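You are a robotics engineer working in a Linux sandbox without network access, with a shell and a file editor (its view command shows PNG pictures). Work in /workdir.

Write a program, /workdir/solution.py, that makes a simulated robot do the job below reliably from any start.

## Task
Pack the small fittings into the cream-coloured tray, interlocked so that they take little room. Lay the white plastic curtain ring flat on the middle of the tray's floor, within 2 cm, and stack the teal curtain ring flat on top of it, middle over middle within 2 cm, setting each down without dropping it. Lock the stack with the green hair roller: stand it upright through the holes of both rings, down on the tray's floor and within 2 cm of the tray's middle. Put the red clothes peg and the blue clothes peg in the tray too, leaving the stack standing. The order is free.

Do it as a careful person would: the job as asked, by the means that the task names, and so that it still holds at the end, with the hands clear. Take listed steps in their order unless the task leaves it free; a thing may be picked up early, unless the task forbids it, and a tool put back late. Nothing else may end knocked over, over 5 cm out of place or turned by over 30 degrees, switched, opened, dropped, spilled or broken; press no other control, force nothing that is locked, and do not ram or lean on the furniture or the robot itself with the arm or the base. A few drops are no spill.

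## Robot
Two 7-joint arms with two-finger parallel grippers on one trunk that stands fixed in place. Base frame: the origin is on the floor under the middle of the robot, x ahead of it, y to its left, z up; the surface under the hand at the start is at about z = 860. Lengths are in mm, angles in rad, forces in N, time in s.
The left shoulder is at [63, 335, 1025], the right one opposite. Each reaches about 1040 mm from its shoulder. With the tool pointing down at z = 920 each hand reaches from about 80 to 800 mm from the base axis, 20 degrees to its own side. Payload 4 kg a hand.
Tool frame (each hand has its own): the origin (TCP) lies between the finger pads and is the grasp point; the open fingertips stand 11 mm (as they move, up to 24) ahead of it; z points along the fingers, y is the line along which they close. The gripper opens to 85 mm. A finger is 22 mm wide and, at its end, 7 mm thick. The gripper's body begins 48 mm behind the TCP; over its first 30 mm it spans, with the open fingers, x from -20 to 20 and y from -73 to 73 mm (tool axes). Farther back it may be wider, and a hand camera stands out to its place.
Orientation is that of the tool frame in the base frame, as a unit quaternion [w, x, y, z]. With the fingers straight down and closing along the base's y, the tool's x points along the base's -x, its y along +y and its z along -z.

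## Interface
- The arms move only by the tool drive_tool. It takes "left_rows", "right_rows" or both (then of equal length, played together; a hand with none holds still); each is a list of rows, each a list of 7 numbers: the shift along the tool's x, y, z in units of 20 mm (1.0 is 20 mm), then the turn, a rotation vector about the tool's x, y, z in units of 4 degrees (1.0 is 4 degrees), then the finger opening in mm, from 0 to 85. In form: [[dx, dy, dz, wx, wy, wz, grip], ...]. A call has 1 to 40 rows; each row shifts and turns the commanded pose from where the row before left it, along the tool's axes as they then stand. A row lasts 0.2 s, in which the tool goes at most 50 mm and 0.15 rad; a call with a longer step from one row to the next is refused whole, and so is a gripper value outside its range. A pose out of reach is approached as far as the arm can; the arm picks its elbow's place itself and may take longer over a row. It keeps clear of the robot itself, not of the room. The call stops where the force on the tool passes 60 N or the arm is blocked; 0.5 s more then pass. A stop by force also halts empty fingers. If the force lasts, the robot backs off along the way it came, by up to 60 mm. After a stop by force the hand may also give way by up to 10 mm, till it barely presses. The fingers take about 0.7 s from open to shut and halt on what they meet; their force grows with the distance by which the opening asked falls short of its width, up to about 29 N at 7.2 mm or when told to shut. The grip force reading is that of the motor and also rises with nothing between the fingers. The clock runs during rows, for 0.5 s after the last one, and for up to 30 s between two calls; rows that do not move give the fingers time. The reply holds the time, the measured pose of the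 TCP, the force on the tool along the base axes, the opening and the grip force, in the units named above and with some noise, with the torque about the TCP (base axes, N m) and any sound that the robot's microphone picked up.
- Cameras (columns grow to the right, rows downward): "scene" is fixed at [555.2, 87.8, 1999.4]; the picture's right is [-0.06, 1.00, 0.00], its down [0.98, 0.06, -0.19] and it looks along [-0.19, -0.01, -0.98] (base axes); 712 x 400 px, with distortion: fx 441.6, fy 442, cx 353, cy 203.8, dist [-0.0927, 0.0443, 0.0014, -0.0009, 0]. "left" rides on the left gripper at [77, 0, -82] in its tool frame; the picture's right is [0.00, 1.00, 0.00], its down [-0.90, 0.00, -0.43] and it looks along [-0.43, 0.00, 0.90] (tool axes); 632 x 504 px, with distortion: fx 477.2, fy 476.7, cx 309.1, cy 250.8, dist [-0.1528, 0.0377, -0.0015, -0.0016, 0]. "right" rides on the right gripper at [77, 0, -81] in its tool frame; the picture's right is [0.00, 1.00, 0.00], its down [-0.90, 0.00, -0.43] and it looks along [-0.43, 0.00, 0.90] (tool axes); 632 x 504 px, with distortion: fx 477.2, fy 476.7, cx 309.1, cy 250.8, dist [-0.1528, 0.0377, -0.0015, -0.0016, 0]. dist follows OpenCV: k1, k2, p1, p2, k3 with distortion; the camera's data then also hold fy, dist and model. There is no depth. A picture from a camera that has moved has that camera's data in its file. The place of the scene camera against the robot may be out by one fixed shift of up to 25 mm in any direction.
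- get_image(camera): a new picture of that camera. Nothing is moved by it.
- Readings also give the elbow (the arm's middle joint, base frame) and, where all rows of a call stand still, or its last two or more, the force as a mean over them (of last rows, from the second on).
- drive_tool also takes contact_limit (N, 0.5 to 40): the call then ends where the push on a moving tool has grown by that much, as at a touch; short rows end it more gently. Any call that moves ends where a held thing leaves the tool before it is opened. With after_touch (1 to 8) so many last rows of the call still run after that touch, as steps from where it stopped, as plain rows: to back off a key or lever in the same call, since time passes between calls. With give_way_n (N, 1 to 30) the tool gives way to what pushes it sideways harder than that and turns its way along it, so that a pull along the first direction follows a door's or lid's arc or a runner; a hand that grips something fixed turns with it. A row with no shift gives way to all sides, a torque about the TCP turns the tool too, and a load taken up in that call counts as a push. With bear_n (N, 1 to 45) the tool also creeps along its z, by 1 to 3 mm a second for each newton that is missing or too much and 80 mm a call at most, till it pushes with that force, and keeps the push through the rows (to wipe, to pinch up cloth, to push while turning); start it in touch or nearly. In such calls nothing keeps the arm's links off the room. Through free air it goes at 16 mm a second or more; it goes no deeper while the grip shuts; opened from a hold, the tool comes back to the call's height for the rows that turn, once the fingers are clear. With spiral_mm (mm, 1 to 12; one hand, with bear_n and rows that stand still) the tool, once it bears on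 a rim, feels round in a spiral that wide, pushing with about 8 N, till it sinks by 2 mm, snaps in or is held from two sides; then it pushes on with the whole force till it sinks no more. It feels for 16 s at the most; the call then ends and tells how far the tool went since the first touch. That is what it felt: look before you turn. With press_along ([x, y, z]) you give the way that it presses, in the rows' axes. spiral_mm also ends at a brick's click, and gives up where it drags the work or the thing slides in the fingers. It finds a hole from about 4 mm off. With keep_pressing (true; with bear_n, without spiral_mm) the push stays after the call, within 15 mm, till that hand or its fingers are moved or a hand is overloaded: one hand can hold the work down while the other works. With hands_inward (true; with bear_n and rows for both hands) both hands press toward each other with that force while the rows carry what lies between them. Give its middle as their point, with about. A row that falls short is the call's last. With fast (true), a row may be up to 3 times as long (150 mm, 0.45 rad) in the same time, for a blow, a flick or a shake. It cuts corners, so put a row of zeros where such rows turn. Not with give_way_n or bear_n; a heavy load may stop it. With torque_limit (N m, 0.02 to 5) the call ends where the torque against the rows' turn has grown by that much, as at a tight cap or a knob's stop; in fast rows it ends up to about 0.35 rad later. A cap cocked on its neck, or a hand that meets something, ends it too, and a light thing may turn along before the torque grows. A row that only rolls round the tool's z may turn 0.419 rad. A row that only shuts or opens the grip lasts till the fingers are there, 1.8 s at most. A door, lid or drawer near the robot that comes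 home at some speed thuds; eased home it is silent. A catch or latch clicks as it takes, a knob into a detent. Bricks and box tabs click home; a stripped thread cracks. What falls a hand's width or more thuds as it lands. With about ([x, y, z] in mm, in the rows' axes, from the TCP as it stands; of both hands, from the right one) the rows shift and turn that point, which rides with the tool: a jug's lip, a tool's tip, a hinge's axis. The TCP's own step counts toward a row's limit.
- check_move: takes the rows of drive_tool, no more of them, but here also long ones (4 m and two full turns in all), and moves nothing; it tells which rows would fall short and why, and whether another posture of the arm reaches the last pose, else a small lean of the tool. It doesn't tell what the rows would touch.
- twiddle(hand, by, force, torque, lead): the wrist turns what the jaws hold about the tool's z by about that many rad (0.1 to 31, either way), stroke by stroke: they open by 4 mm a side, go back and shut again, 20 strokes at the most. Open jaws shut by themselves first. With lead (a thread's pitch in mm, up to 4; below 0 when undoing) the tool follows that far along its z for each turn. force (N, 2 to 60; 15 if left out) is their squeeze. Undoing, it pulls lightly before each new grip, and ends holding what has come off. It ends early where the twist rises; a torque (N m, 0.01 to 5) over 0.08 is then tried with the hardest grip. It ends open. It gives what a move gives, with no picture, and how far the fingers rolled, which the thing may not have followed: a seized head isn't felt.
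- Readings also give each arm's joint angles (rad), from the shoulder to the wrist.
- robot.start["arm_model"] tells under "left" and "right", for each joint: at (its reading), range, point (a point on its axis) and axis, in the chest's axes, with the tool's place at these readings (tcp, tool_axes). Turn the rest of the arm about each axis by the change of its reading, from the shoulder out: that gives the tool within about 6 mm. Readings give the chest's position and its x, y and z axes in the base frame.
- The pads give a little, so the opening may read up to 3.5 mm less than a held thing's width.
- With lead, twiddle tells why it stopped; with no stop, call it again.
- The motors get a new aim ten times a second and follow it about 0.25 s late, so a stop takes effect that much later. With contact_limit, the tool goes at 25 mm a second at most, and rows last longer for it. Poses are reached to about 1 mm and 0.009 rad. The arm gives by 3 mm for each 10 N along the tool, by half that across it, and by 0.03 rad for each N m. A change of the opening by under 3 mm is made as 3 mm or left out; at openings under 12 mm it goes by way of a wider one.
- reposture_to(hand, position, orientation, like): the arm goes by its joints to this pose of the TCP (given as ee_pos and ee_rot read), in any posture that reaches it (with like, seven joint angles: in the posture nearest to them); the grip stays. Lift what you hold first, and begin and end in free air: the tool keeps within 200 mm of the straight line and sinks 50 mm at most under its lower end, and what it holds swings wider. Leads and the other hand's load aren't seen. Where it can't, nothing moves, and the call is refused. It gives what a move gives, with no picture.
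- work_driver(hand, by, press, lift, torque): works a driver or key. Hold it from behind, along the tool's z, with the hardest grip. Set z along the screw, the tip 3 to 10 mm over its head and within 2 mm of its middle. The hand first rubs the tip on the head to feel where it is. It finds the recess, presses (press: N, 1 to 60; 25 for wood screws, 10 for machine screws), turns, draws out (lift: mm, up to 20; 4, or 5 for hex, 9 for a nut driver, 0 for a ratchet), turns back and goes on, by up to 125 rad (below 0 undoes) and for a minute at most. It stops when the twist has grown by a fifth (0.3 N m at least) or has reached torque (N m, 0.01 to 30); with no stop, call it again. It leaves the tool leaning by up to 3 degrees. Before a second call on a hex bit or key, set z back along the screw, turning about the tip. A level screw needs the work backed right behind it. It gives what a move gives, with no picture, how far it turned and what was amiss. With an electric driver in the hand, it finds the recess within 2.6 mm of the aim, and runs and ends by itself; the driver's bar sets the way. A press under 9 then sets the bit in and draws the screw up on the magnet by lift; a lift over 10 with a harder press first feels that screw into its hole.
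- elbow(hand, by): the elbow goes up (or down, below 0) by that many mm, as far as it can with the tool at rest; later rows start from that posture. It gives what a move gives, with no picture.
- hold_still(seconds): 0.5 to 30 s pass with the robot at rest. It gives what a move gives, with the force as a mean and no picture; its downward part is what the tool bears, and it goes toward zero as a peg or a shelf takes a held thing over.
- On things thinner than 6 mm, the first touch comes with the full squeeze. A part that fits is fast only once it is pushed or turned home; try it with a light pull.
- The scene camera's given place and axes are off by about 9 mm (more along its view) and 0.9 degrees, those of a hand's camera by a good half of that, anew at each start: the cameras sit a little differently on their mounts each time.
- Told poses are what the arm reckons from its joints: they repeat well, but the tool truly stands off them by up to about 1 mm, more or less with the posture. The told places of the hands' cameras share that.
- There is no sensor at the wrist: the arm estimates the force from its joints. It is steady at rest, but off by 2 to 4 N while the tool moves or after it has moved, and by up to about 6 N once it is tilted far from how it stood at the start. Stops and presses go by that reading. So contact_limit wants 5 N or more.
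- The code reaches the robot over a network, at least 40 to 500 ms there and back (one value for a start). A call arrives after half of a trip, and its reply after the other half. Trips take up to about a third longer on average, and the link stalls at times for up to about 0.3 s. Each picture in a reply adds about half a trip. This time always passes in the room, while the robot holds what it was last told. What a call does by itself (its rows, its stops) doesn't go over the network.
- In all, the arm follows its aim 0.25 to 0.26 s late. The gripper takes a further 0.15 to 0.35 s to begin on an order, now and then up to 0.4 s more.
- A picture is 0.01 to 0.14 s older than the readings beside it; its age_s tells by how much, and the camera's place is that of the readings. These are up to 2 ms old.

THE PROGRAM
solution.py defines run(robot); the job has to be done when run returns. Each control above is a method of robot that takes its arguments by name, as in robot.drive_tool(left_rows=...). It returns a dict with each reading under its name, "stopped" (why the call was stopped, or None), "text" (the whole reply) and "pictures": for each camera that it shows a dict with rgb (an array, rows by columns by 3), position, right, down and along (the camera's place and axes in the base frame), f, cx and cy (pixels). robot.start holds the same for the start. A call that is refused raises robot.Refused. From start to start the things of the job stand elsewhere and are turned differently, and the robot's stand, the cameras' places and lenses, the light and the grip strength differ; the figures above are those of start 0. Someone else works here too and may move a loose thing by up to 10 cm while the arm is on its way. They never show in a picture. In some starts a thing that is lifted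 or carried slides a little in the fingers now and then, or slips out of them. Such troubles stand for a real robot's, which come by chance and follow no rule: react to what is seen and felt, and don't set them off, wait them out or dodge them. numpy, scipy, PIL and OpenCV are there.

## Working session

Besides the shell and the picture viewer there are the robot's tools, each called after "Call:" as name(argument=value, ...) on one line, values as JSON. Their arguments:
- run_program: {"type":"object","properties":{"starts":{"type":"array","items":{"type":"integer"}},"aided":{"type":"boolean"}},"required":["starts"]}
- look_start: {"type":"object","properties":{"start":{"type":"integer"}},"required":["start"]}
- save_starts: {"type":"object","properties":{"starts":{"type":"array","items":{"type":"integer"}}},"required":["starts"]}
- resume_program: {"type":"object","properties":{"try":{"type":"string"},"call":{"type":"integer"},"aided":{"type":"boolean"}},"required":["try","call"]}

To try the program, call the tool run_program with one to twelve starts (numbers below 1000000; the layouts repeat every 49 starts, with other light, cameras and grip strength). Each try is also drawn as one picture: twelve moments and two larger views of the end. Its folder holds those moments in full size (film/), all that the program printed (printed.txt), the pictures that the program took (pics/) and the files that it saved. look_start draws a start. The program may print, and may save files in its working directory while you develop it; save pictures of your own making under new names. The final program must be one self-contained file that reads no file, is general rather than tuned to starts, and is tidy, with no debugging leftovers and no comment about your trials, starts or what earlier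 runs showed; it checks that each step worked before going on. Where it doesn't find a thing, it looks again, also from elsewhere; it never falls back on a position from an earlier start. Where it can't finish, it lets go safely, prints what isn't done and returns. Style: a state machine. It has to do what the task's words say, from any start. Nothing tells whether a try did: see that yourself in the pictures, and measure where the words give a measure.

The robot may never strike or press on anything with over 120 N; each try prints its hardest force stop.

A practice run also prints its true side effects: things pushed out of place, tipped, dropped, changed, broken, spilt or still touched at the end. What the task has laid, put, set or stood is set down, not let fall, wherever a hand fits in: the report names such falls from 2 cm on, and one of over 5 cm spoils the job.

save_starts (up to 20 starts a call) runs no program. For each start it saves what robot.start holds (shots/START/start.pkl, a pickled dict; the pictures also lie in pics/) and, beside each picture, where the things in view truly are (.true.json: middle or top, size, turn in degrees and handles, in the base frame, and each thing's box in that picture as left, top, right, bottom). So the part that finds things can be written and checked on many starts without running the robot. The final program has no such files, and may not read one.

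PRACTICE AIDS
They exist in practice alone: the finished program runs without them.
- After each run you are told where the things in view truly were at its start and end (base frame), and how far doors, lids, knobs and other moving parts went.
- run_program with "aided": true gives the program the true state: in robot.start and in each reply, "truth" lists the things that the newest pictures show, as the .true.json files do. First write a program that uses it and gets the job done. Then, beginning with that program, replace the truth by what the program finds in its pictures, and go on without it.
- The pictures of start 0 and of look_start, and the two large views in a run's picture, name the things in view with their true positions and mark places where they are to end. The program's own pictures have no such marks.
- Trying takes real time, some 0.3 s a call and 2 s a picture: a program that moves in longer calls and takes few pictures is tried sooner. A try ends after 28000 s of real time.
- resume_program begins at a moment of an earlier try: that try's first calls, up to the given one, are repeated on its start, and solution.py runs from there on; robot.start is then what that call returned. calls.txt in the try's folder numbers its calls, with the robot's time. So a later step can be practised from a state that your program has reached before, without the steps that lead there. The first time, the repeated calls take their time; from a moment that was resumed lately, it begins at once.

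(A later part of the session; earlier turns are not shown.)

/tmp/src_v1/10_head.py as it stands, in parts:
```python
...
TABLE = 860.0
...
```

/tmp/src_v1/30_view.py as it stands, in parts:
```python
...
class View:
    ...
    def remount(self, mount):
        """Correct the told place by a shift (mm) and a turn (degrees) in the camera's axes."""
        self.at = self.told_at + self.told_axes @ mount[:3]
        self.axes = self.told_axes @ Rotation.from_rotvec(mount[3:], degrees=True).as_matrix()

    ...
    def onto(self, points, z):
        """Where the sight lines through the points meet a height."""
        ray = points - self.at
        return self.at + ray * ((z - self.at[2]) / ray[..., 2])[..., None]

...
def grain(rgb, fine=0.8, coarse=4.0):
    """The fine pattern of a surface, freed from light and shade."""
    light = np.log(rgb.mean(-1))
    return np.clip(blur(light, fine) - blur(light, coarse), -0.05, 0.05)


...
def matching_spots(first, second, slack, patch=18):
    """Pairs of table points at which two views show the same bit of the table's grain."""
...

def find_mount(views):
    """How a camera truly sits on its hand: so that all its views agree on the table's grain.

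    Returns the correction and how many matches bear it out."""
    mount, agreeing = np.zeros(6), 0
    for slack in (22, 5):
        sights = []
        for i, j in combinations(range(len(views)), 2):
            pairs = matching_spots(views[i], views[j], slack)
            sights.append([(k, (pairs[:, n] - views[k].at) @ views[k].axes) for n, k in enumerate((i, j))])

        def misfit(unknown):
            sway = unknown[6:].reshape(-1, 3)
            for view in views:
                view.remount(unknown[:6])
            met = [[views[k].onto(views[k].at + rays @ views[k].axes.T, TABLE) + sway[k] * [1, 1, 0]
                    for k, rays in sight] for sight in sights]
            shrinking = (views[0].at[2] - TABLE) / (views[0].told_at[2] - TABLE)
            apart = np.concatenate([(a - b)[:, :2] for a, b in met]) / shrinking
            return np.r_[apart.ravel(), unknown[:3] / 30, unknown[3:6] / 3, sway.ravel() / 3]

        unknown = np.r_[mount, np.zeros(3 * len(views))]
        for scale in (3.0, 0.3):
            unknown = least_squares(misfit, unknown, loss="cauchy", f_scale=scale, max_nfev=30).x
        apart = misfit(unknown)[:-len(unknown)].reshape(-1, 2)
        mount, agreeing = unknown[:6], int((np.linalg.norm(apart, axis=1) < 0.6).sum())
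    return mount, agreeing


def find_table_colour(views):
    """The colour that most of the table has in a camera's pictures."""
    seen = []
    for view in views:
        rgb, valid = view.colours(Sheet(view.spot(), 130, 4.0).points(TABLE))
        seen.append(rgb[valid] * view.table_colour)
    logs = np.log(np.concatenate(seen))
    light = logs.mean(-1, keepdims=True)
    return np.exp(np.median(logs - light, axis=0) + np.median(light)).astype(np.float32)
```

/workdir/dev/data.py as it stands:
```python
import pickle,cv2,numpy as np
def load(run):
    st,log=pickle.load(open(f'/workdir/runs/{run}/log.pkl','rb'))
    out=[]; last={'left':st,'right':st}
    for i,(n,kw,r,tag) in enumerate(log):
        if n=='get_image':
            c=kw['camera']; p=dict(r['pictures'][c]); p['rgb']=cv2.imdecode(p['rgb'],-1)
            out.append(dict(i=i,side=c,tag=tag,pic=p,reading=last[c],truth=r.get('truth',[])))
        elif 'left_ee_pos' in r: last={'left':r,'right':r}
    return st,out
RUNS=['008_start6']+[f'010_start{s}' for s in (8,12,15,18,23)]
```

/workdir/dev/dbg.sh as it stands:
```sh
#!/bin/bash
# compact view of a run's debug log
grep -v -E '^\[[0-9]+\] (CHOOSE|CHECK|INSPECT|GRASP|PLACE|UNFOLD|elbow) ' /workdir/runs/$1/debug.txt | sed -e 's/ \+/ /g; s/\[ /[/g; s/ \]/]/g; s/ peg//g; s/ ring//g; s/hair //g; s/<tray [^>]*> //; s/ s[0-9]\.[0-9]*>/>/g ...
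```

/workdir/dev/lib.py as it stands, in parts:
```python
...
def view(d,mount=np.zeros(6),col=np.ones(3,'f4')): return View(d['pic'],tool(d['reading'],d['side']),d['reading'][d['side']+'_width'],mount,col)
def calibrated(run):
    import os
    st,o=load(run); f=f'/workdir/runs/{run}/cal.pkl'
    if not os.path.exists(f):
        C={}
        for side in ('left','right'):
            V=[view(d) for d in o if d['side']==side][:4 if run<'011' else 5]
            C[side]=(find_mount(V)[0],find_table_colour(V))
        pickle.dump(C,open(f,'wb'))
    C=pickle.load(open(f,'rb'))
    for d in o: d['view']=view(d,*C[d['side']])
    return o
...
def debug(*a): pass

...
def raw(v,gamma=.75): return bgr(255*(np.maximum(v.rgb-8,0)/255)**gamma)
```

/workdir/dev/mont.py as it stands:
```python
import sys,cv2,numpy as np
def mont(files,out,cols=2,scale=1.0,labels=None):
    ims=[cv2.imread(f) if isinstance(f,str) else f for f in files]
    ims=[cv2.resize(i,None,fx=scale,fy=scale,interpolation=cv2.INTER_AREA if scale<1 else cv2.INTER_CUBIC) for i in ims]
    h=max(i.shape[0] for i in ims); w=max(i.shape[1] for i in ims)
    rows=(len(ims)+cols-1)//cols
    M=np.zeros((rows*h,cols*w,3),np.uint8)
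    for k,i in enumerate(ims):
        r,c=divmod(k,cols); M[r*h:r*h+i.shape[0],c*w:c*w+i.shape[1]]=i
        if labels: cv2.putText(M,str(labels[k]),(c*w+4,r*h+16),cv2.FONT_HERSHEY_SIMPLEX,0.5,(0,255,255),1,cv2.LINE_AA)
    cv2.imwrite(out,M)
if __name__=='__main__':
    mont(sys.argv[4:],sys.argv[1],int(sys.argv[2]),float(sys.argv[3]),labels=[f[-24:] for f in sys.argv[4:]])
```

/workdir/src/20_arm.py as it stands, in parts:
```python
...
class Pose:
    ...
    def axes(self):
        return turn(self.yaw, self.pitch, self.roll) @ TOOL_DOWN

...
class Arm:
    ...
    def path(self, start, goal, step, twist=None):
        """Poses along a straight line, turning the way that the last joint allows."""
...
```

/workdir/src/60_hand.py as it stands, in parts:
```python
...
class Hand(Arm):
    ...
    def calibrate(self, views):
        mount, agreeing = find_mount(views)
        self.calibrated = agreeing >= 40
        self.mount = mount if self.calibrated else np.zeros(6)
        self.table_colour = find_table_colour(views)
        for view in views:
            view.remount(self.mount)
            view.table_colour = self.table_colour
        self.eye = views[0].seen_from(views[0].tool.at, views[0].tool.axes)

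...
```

Call:
run_program(starts=[5,9,10,11,14,17,19,20], aided=true)

```text
start 5: the program ran to its end; ended at 414 s after 260 calls; force stops 0; side effects: none; picture: runs/016_start5/film.png
truly, at the start (base frame, mm): curtain ring middle [370.0, -571.0, 866.0], turned -21.0 degrees; sorting tray top [346.0, -69.0, 864.0], turned -101.0 degrees; curtain ring middle [367.0, 121.0, 866.0], turned -87.0 degrees; hair roller middle [518.0, 260.0, 891.0], turned -118.0 degrees; clothes peg middle [478.0, -425.0, 866.0], turned -101.0 degrees; sorting tray middle [346.0, -69.0, 882.0], turned -101.0 degrees; clothes peg middle [281.0, -266.0, 866.0], turned 21.0 degrees; rechargeable battery middle [630.0, -87.0, 885.0], turned -90.0 degrees; rechargeable battery middle [650.0, -55.0, 885.0], turned -90.0 degrees; peg jaw middle [485.0, -429.0, 866.0], turned to -0.0 degrees (shut 0.0, open 18.0); electric toothbrush middle [700.0, -130.0, 971.0], turned -90.0 degrees; rechargeable battery middle [650.0, -119.0, 885.0], turned -90.0 degrees; rechargeable battery middle [630.0, -151.0, 885.0], turned -90.0 degrees; peg jaw middle [280.0, -258.0, 866.0], turned to -0.0 degrees (shut 0.0, open 18.0); bath sponge middle [580.0, -250.0, 876.0]; wax tin middle [620.0, 250.0, 895.0], turned -90.0 degrees
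truly, at the end (base frame, mm): curtain ring middle [345.0, -68.0, 870.0], turned 59.0 degrees; sorting tray top [346.0, -69.0, 864.0], turned -101.0 degrees; curtain ring middle [345.0, -68.0, 882.0], turned -122.0 degrees; hair roller middle [345.0, -67.0, 895.0], turned 178.0 degrees; clothes peg middle [397.0, -77.0, 870.0], turned -100.0 degrees; sorting tray middle [346.0, -69.0, 882.0], turned -101.0 degrees; clothes peg middle [295.0, -55.0, 870.0], turned 78.0 degrees; teal gel nail stand middle [580.0, 450.0, 873.0], turned -90.0 degrees; nail polish bottle middle [610.0, 350.0, 896.0], turned -70.0 degrees; bath sponge middle [580.0, -250.0, 876.0]; peg jaw middle [404.0, -80.0, 870.0], turned to -0.0 degrees (shut 0.0, open 18.0); peg jaw middle [287.0, -51.0, 870.0], turned to -0.0 degrees (shut 0.0, open 18.0)
truly, parts that move: peg jaw turns from 0 (shut) to 18 (open) degrees: -0 at the start, -0 to -0 on the way, -0 at the end; peg jaw turns from 0 (shut) to 18 (open) degrees: -0 at the start, -0 to -0 on the way, -0 at the end; wax warmer dial turns from 0 (shut) to 240 (open) degrees: 0 at the start, 0 to 0 on the way, 0 at the end; peg jaw turns from 0 (shut) to 18 (open) degrees: -0 at the start, -0 to -0 on the way, -0 at the end; water flosser switch turns from 0 (shut) to 20 (open) degrees: -0 at the start, -0 to -0 on the way, -0 at the end; peg jaw turns from 0 (shut) to 18 (open) degrees: -0 at the start, -0 to -0 on the way, -0 at the end; peg jaw turns from 0 (shut) to 18 (open) degrees: -0 at the start, -0 to -0 on the way, -0 at the end; peg jaw turns from 0 (shut) to 18 (open) degrees: -0 at the start, -0 to -0 on the way, -0 at the end
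Done: the stack is locked and both pegs are in the tray.

start 9: the program ran to its end; ended at 506 s after 266 calls; force stops 0; side effects: none; picture: runs/016_start9/film.png
truly, at the start (base frame, mm): curtain ring middle [300.0, -302.0, 866.0], turned 4.0 degrees; sorting tray top [389.0, -82.0, 864.0], turned 65.0 degrees; curtain ring middle [295.0, 213.0, 866.0], turned 170.0 degrees; hair roller middle [435.0, 289.0, 891.0], turned -78.0 degrees; clothes peg middle [430.0, -352.0, 866.0], turned 153.0 degrees; sorting tray middle [389.0, -82.0, 882.0], turned 65.0 degrees; clothes peg middle [293.0, -244.0, 866.0], turned -168.0 degrees; rechargeable battery middle [630.0, -18.0, 885.0], turned -90.0 degrees; rechargeable battery middle [650.0, 14.0, 885.0], turned -90.0 degrees; rechargeable battery middle [650.0, -50.0, 885.0], turned -90.0 degrees; rechargeable battery middle [630.0, -82.0, 885.0], turned -90.0 degrees; wax tin middle [620.0, 250.0, 895.0], turned -90.0 degrees; electric toothbrush middle [700.0, -130.0, 971.0], turned -90.0 degrees; wax warmer dial middle [723.0, 240.0, 903.0], turned to 0.0 degrees (shut 0.0, open 240.0); battery charger switch middle [782.0, 6.0, 880.0], turned to 0.0 degrees (shut 0.0, open 20.0); peg jaw middle [293.0, -252.0, 866.0], turned to -0.0 degrees (shut 0.0, open 18.0)
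truly, at the end (base frame, mm): curtain ring middle [388.0, -81.0, 870.0], turned 61.0 degrees; sorting tray top [389.0, -82.0, 864.0], turned 65.0 degrees; curtain ring middle [388.0, -81.0, 882.0], turned 121.0 degrees; hair roller middle [387.0, -81.0, 895.0], turned -119.0 degrees; clothes peg middle [335.0, -55.0, 870.0], turned -114.0 degrees; sorting tray middle [389.0, -82.0, 882.0], turned 65.0 degrees; clothes peg middle [436.0, -102.0, 870.0], turned -115.0 degrees; teal gel nail stand middle [580.0, 450.0, 873.0], turned -90.0 degrees; nail polish bottle middle [610.0, 350.0, 896.0], turned -70.0 degrees; bath sponge middle [580.0, -250.0, 876.0]; peg jaw middle [443.0, -107.0, 870.0], turned to -0.0 degrees (shut 0.0, open 18.0); peg jaw middle [342.0, -60.0, 870.0], turned to -0.0 degrees (shut 0.0, open 18.0)
truly, parts that move: wax warmer dial turns from 0 (shut) to 240 (open) degrees: 0 at the start, 0 to 0 on the way, 0 at the end; battery charger switch turns from 0 (shut) to 20 (open) degrees: 0 at the start, 0 to 0 on the way, 0 at the end; peg jaw turns from 0 (shut) to 18 (open) degrees: -0 at the start, -0 to -0 on the way, -0 at the end; peg jaw turns from 0 (shut) to 18 (open) degrees: -0 at the start, -0 to -0 on the way, -0 at the end; peg jaw turns from 0 (shut) to 18 (open) degrees: -0 at the start, -0 to -0 on the way, -0 at the end; water flosser switch turns from 0 (shut) to 20 (open) degrees: -0 at the start, -0 to -0 on the way, -0 at the end; peg jaw turns from 0 (shut) to 18 (open) degrees: -0 at the start, -0 to -0 on the way, -0 at the end; peg jaw turns from 0 (shut) to 18 (open) degrees: -0 at the start, -0 to -0 on the way, -0 at the end
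Done: the stack is locked and both pegs are in the tray.

start 10: the program ran to its end; ended at 672 s after 513 calls; force stops 0; side effects: none; picture: runs/016_start10/film.png
truly, at the start (base frame, mm): curtain ring middle [380.0, -277.0, 866.0], turned 130.0 degrees; sorting tray top [399.0, -20.0, 864.0], turned 79.0 degrees; curtain ring middle [264.0, 293.0, 866.0], turned -177.0 degrees; hair roller middle [506.0, 280.0, 891.0], turned -138.0 degrees; clothes peg middle [311.0, -433.0, 866.0], turned 147.0 degrees; sorting tray middle [399.0, -20.0, 882.0], turned 79.0 degrees; clothes peg middle [319.0, -288.0, 866.0], turned -76.0 degrees; rechargeable battery middle [545.0, 88.0, 885.0], turned -90.0 degrees; rechargeable battery middle [565.0, 120.0, 885.0], turned -90.0 degrees; rechargeable battery middle [545.0, 24.0, 885.0], turned -90.0 degrees; rechargeable battery middle [565.0, 56.0, 885.0], turned -90.0 degrees; peg jaw middle [327.0, -288.0, 866.0], turned to -0.0 degrees (shut 0.0, open 18.0); wax tin middle [620.0, 250.0, 895.0], turned -90.0 degrees; bath sponge middle [580.0, -250.0, 876.0]; peg jaw middle [305.0, -439.0, 866.0], turned to -0.0 degrees (shut 0.0, open 18.0); wax warmer dial middle [723.0, 240.0, 903.0], turned to 0.0 degrees (shut 0.0, open 240.0)
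truly, at the end (base frame, mm): curtain ring middle [398.0, -19.0, 870.0], turned -160.0 degrees; sorting tray top [399.0, -20.0, 864.0], turned 79.0 degrees; curtain ring middle [264.0, 293.0, 866.0], turned -177.0 degrees; hair roller middle [506.0, 280.0, 891.0], turned -138.0 degrees; clothes peg middle [339.0, -6.0, 870.0], turned -99.0 degrees; sorting tray middle [399.0, -20.0, 882.0], turned 79.0 degrees; clothes peg middle [449.0, -26.0, 870.0], turned -102.0 degrees; teal gel nail stand middle [580.0, 450.0, 873.0], turned -90.0 degrees; nail polish bottle middle [610.0, 350.0, 896.0], turned -70.0 degrees; bath sponge middle [580.0, -250.0, 876.0]
truly, parts that move: peg jaw turns from 0 (shut) to 18 (open) degrees: -0 at the start, -0 to -0 on the way, -0 at the end; peg jaw turns from 0 (shut) to 18 (open) degrees: -0 at the start, -0 to -0 on the way, -0 at the end; wax warmer dial turns from 0 (shut) to 240 (open) degrees: 0 at the start, 0 to 0 on the way, 0 at the end; peg jaw turns from 0 (shut) to 18 (open) degrees: -0 at the start, -0 to -0 on the way, -0 at the end; battery charger switch turns from 0 (shut) to 20 (open) degrees: 0 at the start, 0 to 0 on the way, 0 at the end; water flosser switch turns from 0 (shut) to 20 (open) degrees: -0 at the start, -0 to -0 on the way, -0 at the end; nail lamp start button slides from 0 (shut) to 3 (open) mm: -0 at the start, -0 to -0 on the way, -0 at the end; charger contact spring slides from 0 (shut) to 5 (open) mm: -0 at the start, -0 to -0 on the way, -0 at the end
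grasp, teal ring: the grip reads 0.0 mm
grasp, teal ring: the grip reads 0.0 mm
grasp, teal ring: the grip reads 0.0 mm
grasp, teal ring: the grip reads 0.0 mm
Not done: teal ring, hair roller

start 11: the program ran to its end; ended at 410 s after 260 calls; force stops 0; side effects: none; picture: runs/016_start11/film.png
truly, at the start (base frame, mm): curtain ring middle [310.0, -517.0, 866.0], turned -165.0 degrees; sorting tray top [268.0, -134.0, 864.0], turned -6.0 degrees; curtain ring middle [320.0, 35.0, 866.0], turned 34.0 degrees; hair roller middle [294.0, 300.0, 891.0], turned 29.0 degrees; clothes peg middle [348.0, -406.0, 866.0], turned 21.0 degrees; sorting tray middle [268.0, -134.0, 882.0], turned -6.0 degrees; clothes peg middle [421.0, -487.0, 866.0], turned -158.0 degrees; rechargeable battery middle [580.0, -74.0, 885.0], turned -90.0 degrees; rechargeable battery middle [600.0, -42.0, 885.0], turned -90.0 degrees; electric toothbrush middle [650.0, -130.0, 971.0], turned -90.0 degrees; rechargeable battery middle [600.0, -106.0, 885.0], turned -90.0 degrees; rechargeable battery middle [580.0, -138.0, 885.0], turned -90.0 degrees; peg jaw middle [347.0, -398.0, 866.0], turned to -0.0 degrees (shut 0.0, open 18.0); bath sponge middle [530.0, -250.0, 876.0]; peg jaw middle [422.0, -495.0, 866.0], turned to -0.0 degrees (shut 0.0, open 18.0); battery charger switch middle [732.0, 6.0, 880.0], turned to 0.0 degrees (shut 0.0, open 20.0)
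truly, at the end (base frame, mm): curtain ring middle [269.0, -134.0, 870.0], turned -120.0 degrees; sorting tray top [268.0, -134.0, 864.0], turned -6.0 degrees; curtain ring middle [269.0, -134.0, 882.0], turned 0.0 degrees; hair roller middle [268.0, -134.0, 895.0], turned 0.0 degrees; clothes peg middle [262.0, -193.0, 870.0], turned -7.0 degrees; sorting tray middle [268.0, -134.0, 882.0], turned -6.0 degrees; clothes peg middle [272.0, -82.0, 870.0], turned -5.0 degrees; peg jaw middle [265.0, -186.0, 870.0], turned to -0.0 degrees (shut 0.0, open 18.0); teal gel nail stand middle [530.0, 450.0, 873.0], turned -90.0 degrees; nail polish bottle middle [560.0, 350.0, 896.0], turned -70.0 degrees; bath sponge middle [530.0, -250.0, 876.0]; wax tin middle [570.0, 250.0, 895.0], turned -90.0 degrees; peg jaw middle [275.0, -74.0, 870.0], turned to -0.0 degrees (shut 0.0, open 18.0); red gel nail stand middle [580.0, 550.0, 873.0], turned -90.0 degrees; glass cloth middle [602.0, -482.0, 863.0], its own corners [[484.0, -376.0, 863.0], [494.0, -593.0, 863.0], [713.0, -584.0, 863.0], [704.0, -367.0, 863.0]], 100% lying open; nail polish bottle middle [620.0, 370.0, 896.0], turned -90.0 degrees
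truly, parts that move: peg jaw turns from 0 (shut) to 18 (open) degrees: -0 at the start, -0 to -0 on the way, -0 at the end; peg jaw turns from 0 (shut) to 18 (open) degrees: -0 at the start, -0 to -0 on the way, -0 at the end; battery charger switch turns from 0 (shut) to 20 (open) degrees: 0 at the start, 0 to 0 on the way, 0 at the end; wax warmer dial turns from 0 (shut) to 240 (open) degrees: 0 at the start, 0 to 0 on the way, 0 at the end; peg jaw turns from 0 (shut) to 18 (open) degrees: -0 at the start, -0 to -0 on the way, -0 at the end; nail lamp start button slides from 0 (shut) to 3 (open) mm: -0 at the start, -0 to -0 on the way, -0 at the end; water flosser switch turns from 0 (shut) to 20 (open) degrees: -0 at the start, -0 to -0 on the way, -0 at the end; peg jaw turns from 0 (shut) to 18 (open) degrees: -0 at the start, -0 to -0 on the way, -0 at the end
Done: the stack is locked and both pegs are in the tray.

start 14: the program ran to its end; ended at 483 s after 256 calls; force stops 0; side effects: none; picture: runs/016_start14/film.png
truly, at the start (base frame, mm): curtain ring middle [460.0, -156.0, 866.0], turned -147.0 degrees; sorting tray top [333.0, 95.0, 864.0], turned 62.0 degrees; curtain ring middle [468.0, 353.0, 866.0], turned -53.0 degrees; hair roller middle [273.0, 437.0, 891.0], turned 178.0 degrees; clothes peg middle [422.0, -430.0, 866.0], turned 47.0 degrees; sorting tray middle [333.0, 95.0, 882.0], turned 62.0 degrees; clothes peg middle [321.0, -108.0, 866.0], turned 178.0 degrees; peg jaw middle [319.0, -116.0, 866.0], turned to -0.0 degrees (shut 0.0, open 18.0); rechargeable battery middle [552.0, 24.0, 885.0], turned -90.0 degrees; bath sponge middle [580.0, -250.0, 876.0]; rechargeable battery middle [572.0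, 56.0, 885.0], turned -90.0 degrees; rechargeable battery middle [552.0, 88.0, 885.0], turned -90.0 degrees; peg jaw middle [418.0, -423.0, 866.0], turned to -0.0 degrees (shut 0.0, open 18.0); electric toothbrush middle [700.0, -130.0, 971.0], turned -90.0 degrees; rechargeable battery middle [572.0, 120.0, 885.0], turned -90.0 degrees; wax tin middle [620.0, 250.0, 895.0], turned -90.0 degrees
truly, at the end (base frame, mm): curtain ring middle [333.0, 98.0, 870.0], turned -60.0 degrees; sorting tray top [332.0, 94.0, 864.0], turned 62.0 degrees; curtain ring middle [333.0, 98.0, 882.0], turned -120.0 degrees; hair roller middle [333.0, 98.0, 895.0], turned 120.0 degrees; clothes peg middle [386.0, 69.0, 870.0], turned 61.0 degrees; sorting tray middle [332.0, 94.0, 882.0], turned 62.0 degrees; clothes peg middle [279.0, 125.0, 870.0], turned -117.0 degrees; peg jaw middle [285.0, 119.0, 870.0], turned to -0.0 degrees (shut 0.0, open 18.0); teal gel nail stand middle [580.0, 450.0, 873.0], turned -90.0 degrees; nail polish bottle middle [610.0, 350.0, 896.0], turned -70.0 degrees; bath sponge middle [580.0, -250.0, 876.0]; peg jaw middle [380.0, 75.0, 870.0], turned to -0.0 degrees (shut 0.0, open 18.0)
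truly, parts that move: peg jaw turns from 0 (shut) to 18 (open) degrees: -0 at the start, -0 to -0 on the way, -0 at the end; peg jaw turns from 0 (shut) to 18 (open) degrees: -0 at the start, -0 to -0 on the way, -0 at the end; peg jaw turns from 0 (shut) to 18 (open) degrees: -0 at the start, -0 to -0 on the way, -0 at the end; wax warmer dial turns from 0 (shut) to 240 (open) degrees: 0 at the start, 0 to 0 on the way, 0 at the end; water flosser switch turns from 0 (shut) to 20 (open) degrees: -0 at the start, -0 to -0 on the way, -0 at the end; peg jaw turns from 0 (shut) to 18 (open) degrees: -0 at the start, -0 to -0 on the way, -0 at the end; peg jaw turns from 0 (shut) to 18 (open) degrees: -0 at the start, -0 to -0 on the way, -0 at the end; peg jaw turns from 0 (shut) to 18 (open) degrees: -0 at the start, -0 to -0 on the way, -0 at the end
Done: the stack is locked and both pegs are in the tray.

start 17: the program ran to its end; ended at 568 s after 265 calls; force stops 0; side effects: none; picture: runs/016_start17/film.png
truly, at the start (base frame, mm): curtain ring middle [280.0, -445.0, 866.0], turned -86.0 degrees; sorting tray top [404.0, -148.0, 864.0], turned 25.0 degrees; curtain ring middle [298.0, 187.0, 866.0], turned 8.0 degrees; hair roller middle [423.0, 301.0, 891.0], turned 6.0 degrees; clothes peg middle [439.0, -497.0, 866.0], turned -162.0 degrees; sorting tray middle [404.0, -148.0, 882.0], turned 25.0 degrees; clothes peg middle [302.0, -349.0, 866.0], turned -147.0 degrees; peg jaw middle [304.0, -357.0, 866.0], turned to -0.0 degrees (shut 0.0, open 18.0); peg jaw middle [439.0, -505.0, 866.0], turned to -0.0 degrees (shut 0.0, open 18.0); rechargeable battery middle [630.0, -92.0, 885.0], turned -90.0 degrees; rechargeable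 battery middle [650.0, -60.0, 885.0], turned -90.0 degrees; wax tin middle [620.0, 200.0, 895.0], turned -90.0 degrees; rechargeable battery middle [650.0, -124.0, 885.0], turned -90.0 degrees; rechargeable battery middle [630.0, -156.0, 885.0], turned -90.0 degrees; bath sponge middle [580.0, -300.0, 876.0]; electric toothbrush middle [700.0, -180.0, 971.0], turned -90.0 degrees
truly, at the end (base frame, mm): curtain ring middle [403.0, -146.0, 870.0], turned -40.0 degrees; sorting tray top [404.0, -148.0, 864.0], turned 25.0 degrees; curtain ring middle [403.0, -146.0, 882.0], turned -40.0 degrees; hair roller middle [403.0, -146.0, 895.0], turned -40.0 degrees; clothes peg middle [426.0, -194.0, 870.0], turned -153.0 degrees; sorting tray middle [404.0, -148.0, 882.0], turned 25.0 degrees; clothes peg middle [378.0, -91.0, 870.0], turned -154.0 degrees; peg jaw middle [428.0, -202.0, 870.0], turned to -0.0 degrees (shut 0.0, open 18.0); teal gel nail stand middle [580.0, 400.0, 873.0], turned -90.0 degrees; bath sponge middle [580.0, -300.0, 876.0]; peg jaw middle [380.0, -100.0, 870.0], turned to -0.0 degrees (shut 0.0, open 18.0); nail polish bottle middle [610.0, 300.0, 896.0], turned -70.0 degrees
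truly, parts that move: peg jaw turns from 0 (shut) to 18 (open) degrees: -0 at the start, -0 to -0 on the way, -0 at the end; peg jaw turns from 0 (shut) to 18 (open) degrees: -0 at the start, -0 to -0 on the way, -0 at the end; wax warmer dial turns from 0 (shut) to 240 (open) degrees: 0 at the start, 0 to 0 on the way, 0 at the end; peg jaw turns from 0 (shut) to 18 (open) degrees: -0 at the start, -0 to -0 on the way, -0 at the end; battery charger switch turns from 0 (shut) to 20 (open) degrees: 0 at the start, 0 to 0 on the way, 0 at the end; water flosser switch turns from 0 (shut) to 20 (open) degrees: -0 at the start, -0 to -0 on the way, -0 at the end; peg jaw turns from 0 (shut) to 18 (open) degrees: -0 at the start, -0 to -0 on the way, -0 at the end; peg jaw turns from 0 (shut) to 18 (open) degrees: -0 at the start, -0 to -0 on the way, -0 at the end
Done: the stack is locked and both pegs are in the tray.

start 19: the program ran to its end; ended at 588 s after 321 calls; force stops 0; side effects: none; picture: runs/016_start19/film.png
truly, at the start (base frame, mm): curtain ring middle [478.0, -448.0, 866.0], turned -25.0 degrees; sorting tray top [520.0, 62.0, 864.0], turned 15.0 degrees; curtain ring middle [457.0, 436.0, 866.0], turned -125.0 degrees; hair roller middle [360.0, 318.0, 891.0], turned 94.0 degrees; clothes peg middle [547.0, -272.0, 866.0], turned -80.0 degrees; sorting tray middle [520.0, 62.0, 882.0], turned 15.0 degrees; clothes peg middle [457.0, -190.0, 866.0], turned 53.0 degrees; peg jaw middle [452.0, -183.0, 866.0], turned to -0.0 degrees (shut 0.0, open 18.0); peg jaw middle [555.0, -272.0, 866.0], turned to -0.0 degrees (shut 0.0, open 18.0); bath sponge middle [630.0, -250.0, 876.0]; electric toothbrush middle [750.0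, -130.0, 971.0], turned -90.0 degrees; rechargeable battery middle [680.0, -21.0, 885.0], turned -90.0 degrees; rechargeable battery middle [700.0, 11.0, 885.0], turned -90.0 degrees; rechargeable battery middle [680.0, 43.0, 885.0], turned -90.0 degrees
truly, at the end (base frame, mm): curtain ring middle [523.0, 62.0, 870.0], turned 39.0 degrees; sorting tray top [520.0, 62.0, 864.0], turned 15.0 degrees; curtain ring middle [522.0, 62.0, 882.0], turned -141.0 degrees; hair roller middle [523.0, 62.0, 895.0], turned 39.0 degrees; clothes peg middle [506.0, 112.0, 870.0], turned 14.0 degrees; sorting tray middle [520.0, 62.0, 882.0], turned 15.0 degrees; clothes peg middle [538.0, 5.0, 870.0], turned 14.0 degrees; teal gel nail stand middle [630.0, 450.0, 873.0], turned -90.0 degrees
truly, parts that move: peg jaw turns from 0 (shut) to 18 (open) degrees: -0 at the start, -0 to -0 on the way, -0 at the end; peg jaw turns from 0 (shut) to 18 (open) degrees: -0 at the start, -0 to -0 on the way, -0 at the end; wax warmer dial turns from 0 (shut) to 240 (open) degrees: 0 at the start, 0 to 0 on the way, 0 at the end; peg jaw turns from 0 (shut) to 18 (open) degrees: -0 at the start, -0 to -0 on the way, -0 at the end; water flosser switch turns from 0 (shut) to 20 (open) degrees: -0 at the start, -0 to -0 on the way, -0 at the end; peg jaw turns from 0 (shut) to 18 (open) degrees: -0 at the start, -0 to -0 on the way, -0 at the end; peg jaw turns from 0 (shut) to 18 (open) degrees: -0 at the start, -0 to -0 on the way, -0 at the end; peg jaw turns from 0 (shut) to 18 (open) degrees: -0 at the start, -0 to -0 on the way, -0 at the end
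Done: the stack is locked and both pegs are in the tray.

start 20: the program ran to its end; ended at 634 s after 327 calls; force stops 0; side effects: none; picture: runs/016_start20/film.png
truly, at the start (base frame, mm): curtain ring middle [404.0, -93.0, 866.0], turned -133.0 degrees; sorting tray top [427.0, 106.0, 864.0], turned 121.0 degrees; curtain ring middle [695.0, 488.0, 866.0], turned 172.0 degrees; hair roller middle [269.0, 207.0, 891.0], turned -111.0 degrees; clothes peg middle [267.0, -161.0, 866.0], turned -113.0 degrees; sorting tray middle [427.0, 106.0, 882.0], turned 121.0 degrees; clothes peg middle [315.0, -84.0, 866.0], turned 147.0 degrees; peg jaw middle [309.0, -90.0, 866.0], turned to -0.0 degrees (shut 0.0, open 18.0); peg jaw middle [274.0, -166.0, 866.0], turned to -0.0 degrees (shut 0.0, open 18.0); bath sponge middle [580.0, -200.0, 876.0]; electric toothbrush middle [700.0, -80.0, 971.0], turned -90.0 degrees; wax tin middle [620.0, 300.0, 895.0], turned -90.0 degrees; rechargeable battery middle [630.0, 136.0, 885.0], turned -90.0 degrees; nail polish bottle middle [610.0, 400.0, 896.0], turned -70.0 degrees; rechargeable battery middle [630.0, 200.0, 885.0], turned -90.0 degrees; rechargeable battery middle [650.0, 168.0, 885.0], turned -90.0 degrees
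truly, at the end (base frame, mm): curtain ring middle [427.0, 105.0, 870.0], turned -119.0 degrees; sorting tray top [427.0, 106.0, 864.0], turned 121.0 degrees; curtain ring middle [427.0, 105.0, 882.0], turned 121.0 degrees; hair roller middle [427.0, 106.0, 895.0], turned -119.0 degrees; clothes peg middle [372.0, 76.0, 870.0], turned -59.0 degrees; sorting tray middle [427.0, 106.0, 882.0], turned 121.0 degrees; clothes peg middle [479.0, 135.0, 870.0], turned 122.0 degrees; teal gel nail stand middle [580.0, 500.0, 873.0], turned -90.0 degrees; nail polish bottle middle [610.0, 400.0, 896.0], turned -70.0 degrees; peg jaw middle [471.0, 132.0, 870.0], turned to -0.0 degrees (shut 0.0, open 18.0); peg jaw middle [381.0, 78.0, 870.0], turned to -0.0 degrees (shut 0.0, open 18.0); wax tin middle [620.0, 300.0, 895.0], turned -90.0 degrees
truly, parts that move: peg jaw turns from 0 (shut) to 18 (open) degrees: -0 at the start, -0 to -0 on the way, -0 at the end; peg jaw turns from 0 (shut) to 18 (open) degrees: -0 at the start, -0 to -0 on the way, -0 at the end; peg jaw turns from 0 (shut) to 18 (open) degrees: -0 at the start, -0 to -0 on the way, -0 at the end; wax warmer dial turns from 0 (shut) to 240 (open) degrees: 0 at the start, 0 to 0 on the way, 0 at the end; water flosser switch turns from 0 (shut) to 20 (open) degrees: -0 at the start, -0 to -0 on the way, -0 at the end; peg jaw turns from 0 (shut) to 18 (open) degrees: -0 at the start, -0 to -0 on the way, -0 at the end; peg jaw turns from 0 (shut) to 18 (open) degrees: -0 at the start, -0 to -0 on the way, -0 at the end; peg jaw turns from 0 (shut) to 18 (open) degrees: -0 at the start, -0 to -0 on the way, -0 at the end
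Done: the stack is locked and both pegs are in the tray.
```

```bash
cd /workdir && for r in runs/016_*; do touch $r/AIDED; done; dev/dbg.sh 016_start10 230; grep -h trouble runs/016_*/debug.txt | sort | uniq -c | head; for r in runs/016_*; do echo $r $(grep -c ' try ' $r/debug.txt) $(grep -c 'SURVEY' $r/debug.txt) $(grep -c 'INSPECT' $r/debug.txt); done
```

```text
[9] SURVEY None
[37] wall -637.00 None <roller [566.7 327. 891.] y0> <blue [321.6 -288.7 867.] y283> <red [308.3 -436. 867.] y148> <teal [326.7 341. 866.] y0> <white [375.9 -278.6 866.] y0>
[37] SURVEY None
[67] wall -637.00 <roller [566.7 327. 891.] y0> <blue [321.6 -288.7 867.] y283> <red [308.3 -436. 867.] y148> <teal [326.7 341. 866.] y0> <white [375.9 -278.6 866.] y0>
[76] tray 
[87] grasp <red [307. -435.4 867.] y147> ([296.1 -428.3 887.3] y147 p0 r0) o30 room66
[91] width 12.20
[92] placing <red [342.1 -8.8 870.] y260> ([339.8 -20.9 891.2] y-100 p0 r0) o22 room5
[100] set down 0.90 12.20
[110] tray <red [341.9 -7.8 870.] y261> 
[120] grasp <blue [323.3 -288.7 867.] y284> ([323.9 -302. 889.8] y-76 p0 r7) o30 room4
[124] width 12.50
[125] placing <blue [452.6 -29.1 870.] y260> ([447.5 -41.8 892.6] y-100 p0 r7) o22 room12
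[133] set down 0.80 12.50
[143] tray <blue [452.9 -28.9 870.] y258> <red [341.9 -7.9 870.] y261> 
[153] grasp <white [378.9 -276.8 866.] y130> ([378.9 -276.8 883.3] y-110 p0 r0) o64 room65
[157] width 46.70
[158] placing <white [397.4 -19.2 870.] y200> ([397.5 -19.2 887.5] y-40 p0 r0) o56 room17
[165] set down -0.20 46.70
[175] tray <blue [452.9 -27.8 870.] y258> <red [342.8 -7.4 870.] y261> <white [397.3 -19. 870.] y200> 
[217] grasp <teal [321.6 343.5 866.] y183> ([321.6 343.5 883.3] y-177 p0 r0) o64 room63
[221] width 0.00
[223] trouble the grip reads 0.0 mm
[223] RECOVER teal
[249] tray <blue [435.3 47. 871.] y258> <red [325. 67.1 871.] y261> <white [379.2 54.9 865.6] y200> 
[270] grasp <teal [199.1 330.1 866.] y183> ([205.9 330.5 885.8] y-177 p-20 r0) o64 room59
[274] width 0.00
[276] trouble the grip reads 0.0 mm
[276] RECOVER teal
[302] tray <blue [435. 46.7 871.] y258> <red [324.8 67. 871.] y261> <white [379.3 55.1 865.6] y200> 
[373] grasp <teal [198. 329.1 866.] y183> ([201.8 323.4 885.8] y123 p-20 r0) o64 room744
[377] width 0.00
[379] trouble the grip reads 0.0 mm
[379] RECOVER teal
[405] tray <blue [435.9 46.9 871.] y259> <red [325.5 67.1 871.] y261> <white [380.3 55.5 865.6] y201> 
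[479] grasp <teal [198.7 329.1 866.] y184> ([203.2 338.1 886.] y-116 p-28 r0) o64 room939
[483] width 0.00
[485] trouble the grip reads 0.0 mm
[485] RECOVER teal
[510] tray <blue [420.1 40.1 871.] y258> <red [310.4 61.6 871.] y261> <white [364.2 48.8 866.8] y200> 
[510] FINISH teal
      1 [223] trouble the grip reads 0.0 mm
      1 [276] trouble the grip reads 0.0 mm
      1 [379] trouble the grip reads 0.0 mm
      1 [485] trouble the grip reads 0.0 mm
runs/016_start10 0 2 12
runs/016_start11 1 1 5
runs/016_start14 1 1 5
runs/016_start17 1 1 5
runs/016_start19 10 1 5
runs/016_start20 1 2 5
runs/016_start5 1 1 5
runs/016_start9 1 1 5
```

```bash
cd /workdir && cat > dev/t.py <<'E'
from lib import *
st,o=load('016_start10')
for side in ('left','right'):
    V=[view(d) for d in o if d['side']==side]
    print(side,find_mount(V[:5]),[d['i'] for d in o if d['side']==side][:10]); V=[view(d) for d in o if d['side']==side]; print(find_mount(V[5:10]))
V=[view(d) for d in o if d['side']=='left'][:5]
for i,j in combinations(range(5),2):
    p=matching_spots(V[i],V[j],22); print(i,j,len(p),np.median(p[:,1]-p[:,0],0) if len(p) else '')
ims=[cv2.resize(raw(v),(506,403)) for v in V]; ims.append(ims[0]*0)
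cv2.imwrite('view/a.png',np.vstack([np.hstack(ims[:3]),np.hstack(ims[3:])]))
import os
for r in sorted(os.listdir('runs')):
    if os.path.exists(f'runs/{r}/cal.pkl'):
        C=pickle.load(open(f'runs/{r}/cal.pkl','rb')); print(r,C['left'][0],C['right'][0])
E
dev/py dev/t.py
```

```text
left (array([-49.38, -56.69, -19.2 ,   0.21,  -0.02,   0.13]), 803) [10, 12, 14, 16, 19, 39, 42, 44, 46, 49]
(array([-2.93, -2.34,  6.79,  0.22, -0.07,  0.12]), 134)
right (array([ 1.8 , -5.17, -0.11, -0.52,  0.58, -0.17]), 790) [24, 26, 28, 30, 33, 54, 56, 58, 60, 63]
(array([ 1.63, -5.38,  0.07, -0.5 ,  0.65, -0.26]), 150)
0 1 144 [-1.62 -0.52  0.  ]
0 2 97 [-1.21 -4.31  0.  ]
0 3 39 [-2.59  7.92  0.  ]
0 4 33 [1.78 4.87 0.  ]
1 2 89 [ 0.32 -3.89  0.  ]
1 3 35 [-1.06  8.49  0.  ]
1 4 41 [3.31 5.27 0.  ]
2 3 120 [-1.41 11.43  0.  ]
2 4 78 [2.95 8.9  0.  ]
3 4 65 [ 4.23 -2.68  0.  ]
008_start6 [ 1.09 -2.03 -9.21  0.44  0.02  0.4 ] [ 0.03  1.76 -2.69 -0.24  0.29  0.08]
010_start12 [ 3.03  3.84 12.02  0.36  0.04 -0.48] [-0.41  0.63 -5.15 -0.1   0.04  0.1 ]
010_start15 [-0.12 -0.92 -2.45  0.45  0.61 -0.05] [ 2.48  3.62  1.81  0.09 -0.4   0.35]
010_start18 [-3.8  -0.83  4.51 -0.12 -0.41  0.36] [ 0.16  4.68  1.01 -0.23 -0.01 -0.24]
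010_start23 [ 0.87 -1.98 -4.31  0.1   0.03  0.31] [-5.89 10.43  0.77 -0.    0.41 -0.03]
010_start8 [-0.31  1.06 15.95 -0.1  -0.09  0.21] [ 3.42 -3.32 -3.07 -0.16 -0.06 -0.  ]
011_start0 [ 0.99 -2.18  4.88  0.25 -0.03  0.08] [-3.85 -6.97 -4.96 -0.18 -0.64  0.23]
011_start25 [ 1.22  8.07  4.42 -0.09 -0.17 -0.35] [-1.43 -4.79 10.26  0.42 -0.12  0.4 ]
012_start0 [ 0.87 -2.02  4.6   0.24 -0.01  0.03] [-3.62 -7.04 -5.74 -0.22 -0.7   0.28]
012_start12 [ 2.92  3.79 11.82  0.35  0.04 -0.58] [-0.14  0.35 -5.86 -0.18  0.01  0.12]
012_start25 [ 1.16  8.17  4.07 -0.05 -0.14 -0.4 ] [-1.27 -4.31  9.95  0.42 -0.13  0.4 ]
012_start6 [ 1.21 -2.72 -9.39  0.35 -0.    0.43] [ 0.27  2.36 -2.68 -0.15  0.26  0.05]
013_start1 [-2.53 -3.59 -0.41  0.24 -0.26  0.27] [-0.65 -0.15  7.73  0.15  0.13  0.34]
013_start16 [ 5.08  7.   -8.12  0.11 -0.37  0.21] [-4.9   6.46  0.74  0.11  0.63 -0.24]
013_start2 [-1.31 -1.04 13.18 -0.37  0.15  0.16] [ 4.13 -3.45  4.95  0.47 -0.57  0.13]
013_start3 [ 8.87 -0.96 -7.5  -0.25 -0.16 -0.12] [ 6.52  0.89 -0.7  -0.14  0.33 -0.57]
013_start4 [ 1.23 -3.93  5.53  0.13  0.59 -0.21] [4.25 1.04 8.45 0.35 0.07 0.24]
013_start6 [ 0.12 -3.35 -9.22  0.35  0.19  0.16] [ 0.67  2.35 -2.91 -0.16  0.18  0.12]
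015_start13 [ 1.68  2.73 -2.52 -0.19  0.34  0.05] [-2.99  1.4   1.26 -0.67  0.08 -0.08]
015_start22 [ 1.77  0.27  8.84 -0.2  -0.01  0.12] [ 0.04  2.05 -1.11 -0.66 -1.47  2.16]
015_start4 [ 1.73 -4.09  5.1   0.09  0.48 -0.08] [4.6  0.78 8.09 0.32 0.05 0.25]
015_start7 [ 0.17  1.22 -1.45  0.11  0.01 -0.26] [ 1.88 -1.69 -2.51 -0.15 -0.1  -0.04]
```

View /workdir/view/a.png

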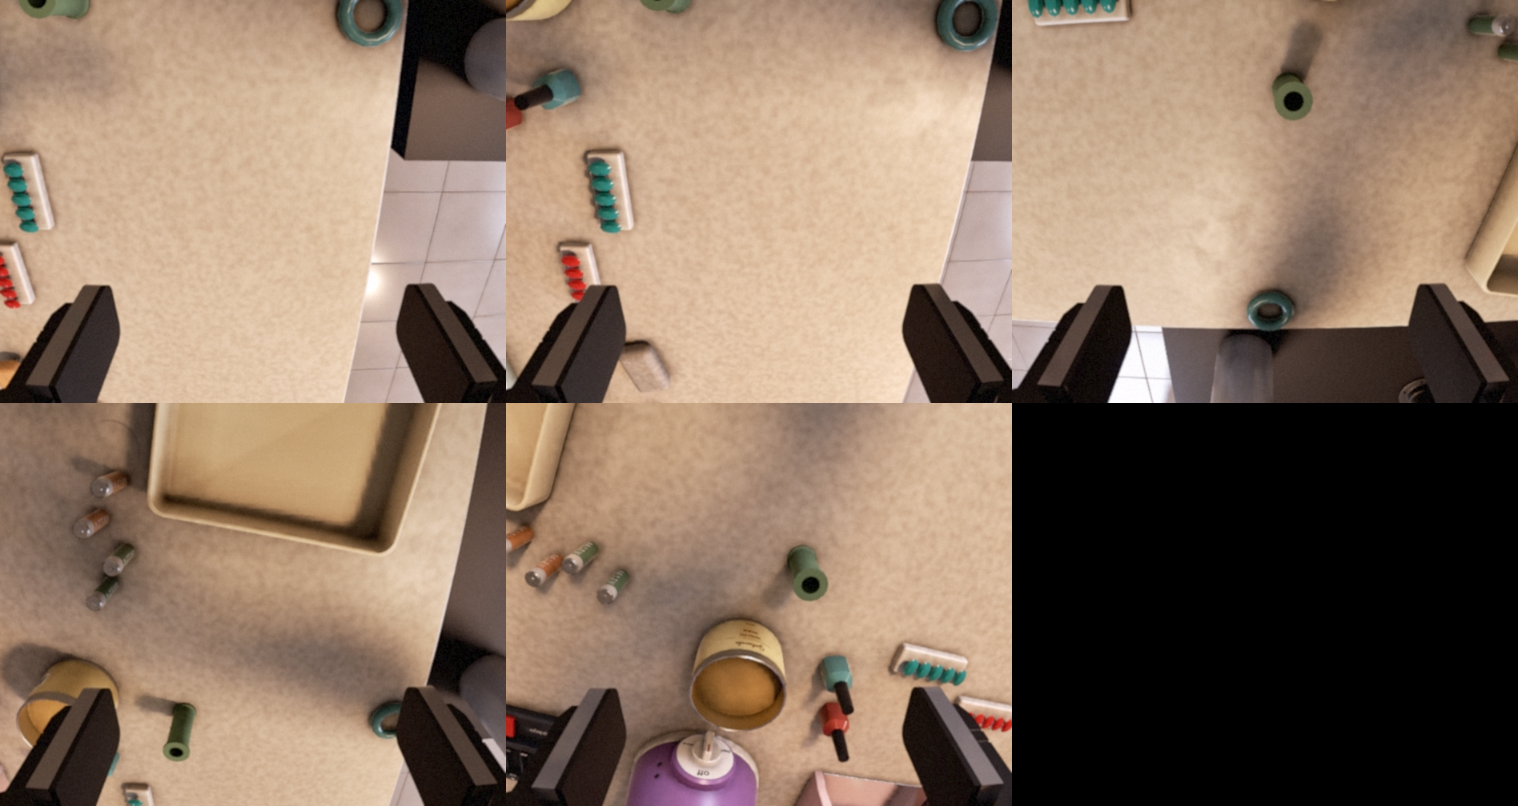

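```bash
cd /workdir && python3 - <<'E'
p='src/30_view.py'; s=open(p).read()
a=s.index('def find_mount'); b=s.index('def find_table_colour')
s=s[:a]+'''def find_mount(views):
    """How a camera truly sits on its hand: so that all its views agree on the table's grain.

    Each view may also sway a little by itself, as the arm does.  Returns None unless the result is borne out."""
    spreads = np.r_[[6.0] * 3, [0.6] * 3, [0.6, 0.6] * len(views)]
    unknown = np.zeros(len(spreads))

    def misses(trial, sights):
        for view in views:
            view.remount(trial[:6])
        sway = trial[6:].reshape(-1, 2)
        met = [[views[k].onto(views[k].at + rays @ views[k].axes.T, TABLE)[:, :2] + sway[k] for k, rays in sight]
               for sight in sights]
        return np.concatenate([a - b for a, b in met]) * (views[0].told_at[2] - TABLE) / (views[0].at[2] - TABLE)

    for slack, scales in ((22, (12.0, 4.0, 1.5, 0.6)), (5, (0.6, 0.3, 0.3))):
        sights = []
        for both in combinations(range(len(views)), 2):
            pairs = matching_spots(*(views[k] for k in both), slack)
            sights.append([(k, (pairs[:, n] - views[k].at) @ views[k].axes) for n, k in enumerate(both)])
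        for scale in scales:
            weights = 5 / np.hypot(1, np.linalg.norm(misses(unknown, sights), axis=1, keepdims=True) / scale)
            unknown = least_squares(lambda trial: np.r_[(weights * misses(trial, sights)).ravel(), trial / spreads],
                                    unknown, x_scale=spreads, max_nfev=10).x
        agreeing = (np.linalg.norm(misses(unknown, sights), axis=1) < 0.6).sum()
    debug("mount", unknown, agreeing)
    return unknown[:6] if agreeing >= 60 and np.abs(unknown / spreads).max() < 5 else None


'''+s[b:]
open(p,'w').write(s)
p='src/60_hand.py'; s=open(p).read()
s=s.replace('''        mount, agreeing = find_mount(views)
        self.calibrated = agreeing >= 40
''','''        mount = find_mount(views)
        self.calibrated = mount is not None
''')
open(p,'w').write(s)
p='dev/lib.py'; s=open(p).read()
s=s.replace("find_mount(V)[0]","find_mount(V)")
open(p,'w').write(s)
E
cat > dev/t.py <<'E'
from lib import *
import lib,os
def dbg(_,u,n): print('  ',u[:6],'sway',np.abs(u[6:]).max().round(2),n,end='')
lib.debug=dbg
for r in sorted(os.listdir('runs')):
    if r<'012' or not os.path.exists(f'runs/{r}/log.pkl') or r.startswith('014'): continue
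    st,o=load(r); print(r,end=''); t=time.time()
    for side in ('left','right'):
        find_mount([view(d) for d in [d for d in o if d['side']==side][:5]])
    print(f' {time.time()-t:.0f}s')
E
dev/py dev/t.py
```

```text
012_start0   [ 0.87 -2.05  4.64  0.23 -0.01  0.03] sway 0.19 826   [-3.61 -6.97 -5.66 -0.21 -0.69  0.25] sway 0.24 845 5s
012_start12   [ 2.95  3.81 11.71  0.35  0.03 -0.57] sway 0.16 750   [-0.11  0.34 -5.81 -0.18  0.01  0.07] sway 0.13 570 4s
012_start25   [ 1.18  8.16  4.13 -0.06 -0.15 -0.4 ] sway 0.26 643   [-1.35 -4.35  9.96  0.41 -0.12  0.39] sway 0.41 834 4s
012_start6   [ 1.17 -2.71 -9.32  0.35 -0.    0.43] sway 0.27 946   [ 0.32  2.37 -2.64 -0.15  0.25  0.06] sway 0.18 663 4s
013_start1   [-2.53 -3.6  -0.33  0.24 -0.25  0.25] sway 0.32 913   [-0.77 -0.15  7.67  0.14  0.16  0.3 ] sway 0.22 615 4s
013_start16   [ 5.09  6.99 -8.06  0.11 -0.37  0.21] sway 0.1 746   [-4.81  6.39  0.8   0.1   0.62 -0.21] sway 0.27 792 4s
013_start2   [-1.32 -1.01 13.02 -0.36  0.16  0.14] sway 0.24 832   [ 4.12 -3.47  4.94  0.47 -0.56  0.08] sway 0.16 625 4s
013_start3   [ 8.89 -0.95 -7.45 -0.25 -0.16 -0.11] sway 0.14 874   [ 6.48  0.87 -0.7  -0.15  0.34 -0.58] sway 0.25 684 4s
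013_start4   [ 1.2  -3.92  5.52  0.13  0.59 -0.2 ] sway 0.18 893   [4.27 0.99 8.37 0.34 0.08 0.21] sway 0.14 575 4s
013_start6   [ 1.27 -2.63 -9.11  0.36  0.    0.45] sway 0.32 946   [ 0.71  2.38 -2.9  -0.15  0.19  0.08] sway 0.22 667 4s
015_start13   [ 1.65  2.73 -2.46 -0.19  0.34  0.04] sway 0.35 740   [-3.06  1.42  1.25 -0.67  0.1  -0.12] sway 0.16 696 4s
015_start22   [ 1.69  0.3   8.76 -0.2  -0.    0.13] sway 0.23 639   [ 5.36  1.97  1.95 -0.22  0.   -0.77] sway 0.5 617 4s
015_start4   [ 1.72 -4.08  5.1   0.09  0.49 -0.1 ] sway 0.26 873   [4.59 0.7  8.06 0.31 0.05 0.22] sway 0.16 592 4s
015_start7   [ 0.15  1.22 -1.3   0.12  0.   -0.25] sway 0.32 626   [ 1.91 -1.64 -2.45 -0.15 -0.1  -0.04] sway 0.28 763 4s
016_start10   [-3.3  -2.41  6.01  0.22 -0.08  0.18] sway 0.44 781   [ 1.79 -5.17  0.01 -0.52  0.58 -0.19] sway 0.29 791 4s
016_start11   [-4.54  0.7   4.8   0.82 -0.19  0.21] sway 0.19 792   [ 1.32 -5.83  0.33  0.09  0.14 -0.22] sway 0.25 656 4s
016_start14   [ 2.74 -3.29 14.5  -0.06  0.22 -0.37] sway 0.15 687   [ 1.86  5.69  4.2   0.2  -0.08 -0.6 ] sway 0.17 753 4s
016_start17   [ 2.6   3.99 10.44 -0.06 -0.33 -0.44] sway 0.26 751   [ 0.67  3.5  -7.77 -0.19 -0.61 -0.57] sway 0.16 623 4s
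016_start19   [0.58 0.89 5.88 0.26 0.03 0.  ] sway 0.11 610   [-0.72  1.41  4.28 -0.39 -0.12  0.65] sway 0.24 753 4s
016_start20   [-3.07  1.96 -4.16 -0.05 -0.35 -0.24] sway 0.1 788   [ 4.31  0.5   3.06 -0.06  0.5   0.03] sway 0.14 791 4s
016_start5   [ -3.11  -2.34 -13.21  -0.51  -0.1    0.41] sway 0.16 900   [ 3.37 -2.98 -4.31 -0.21 -0.38 -0.02] sway 0.19 781 5s
016_start9   [-2.38 -1.06 -3.65 -0.08  0.44  0.42] sway 0.12 855   [-1.46  0.24 -1.1  -0.41 -0.56 -0.4 ] sway 0.28 697 4s
```

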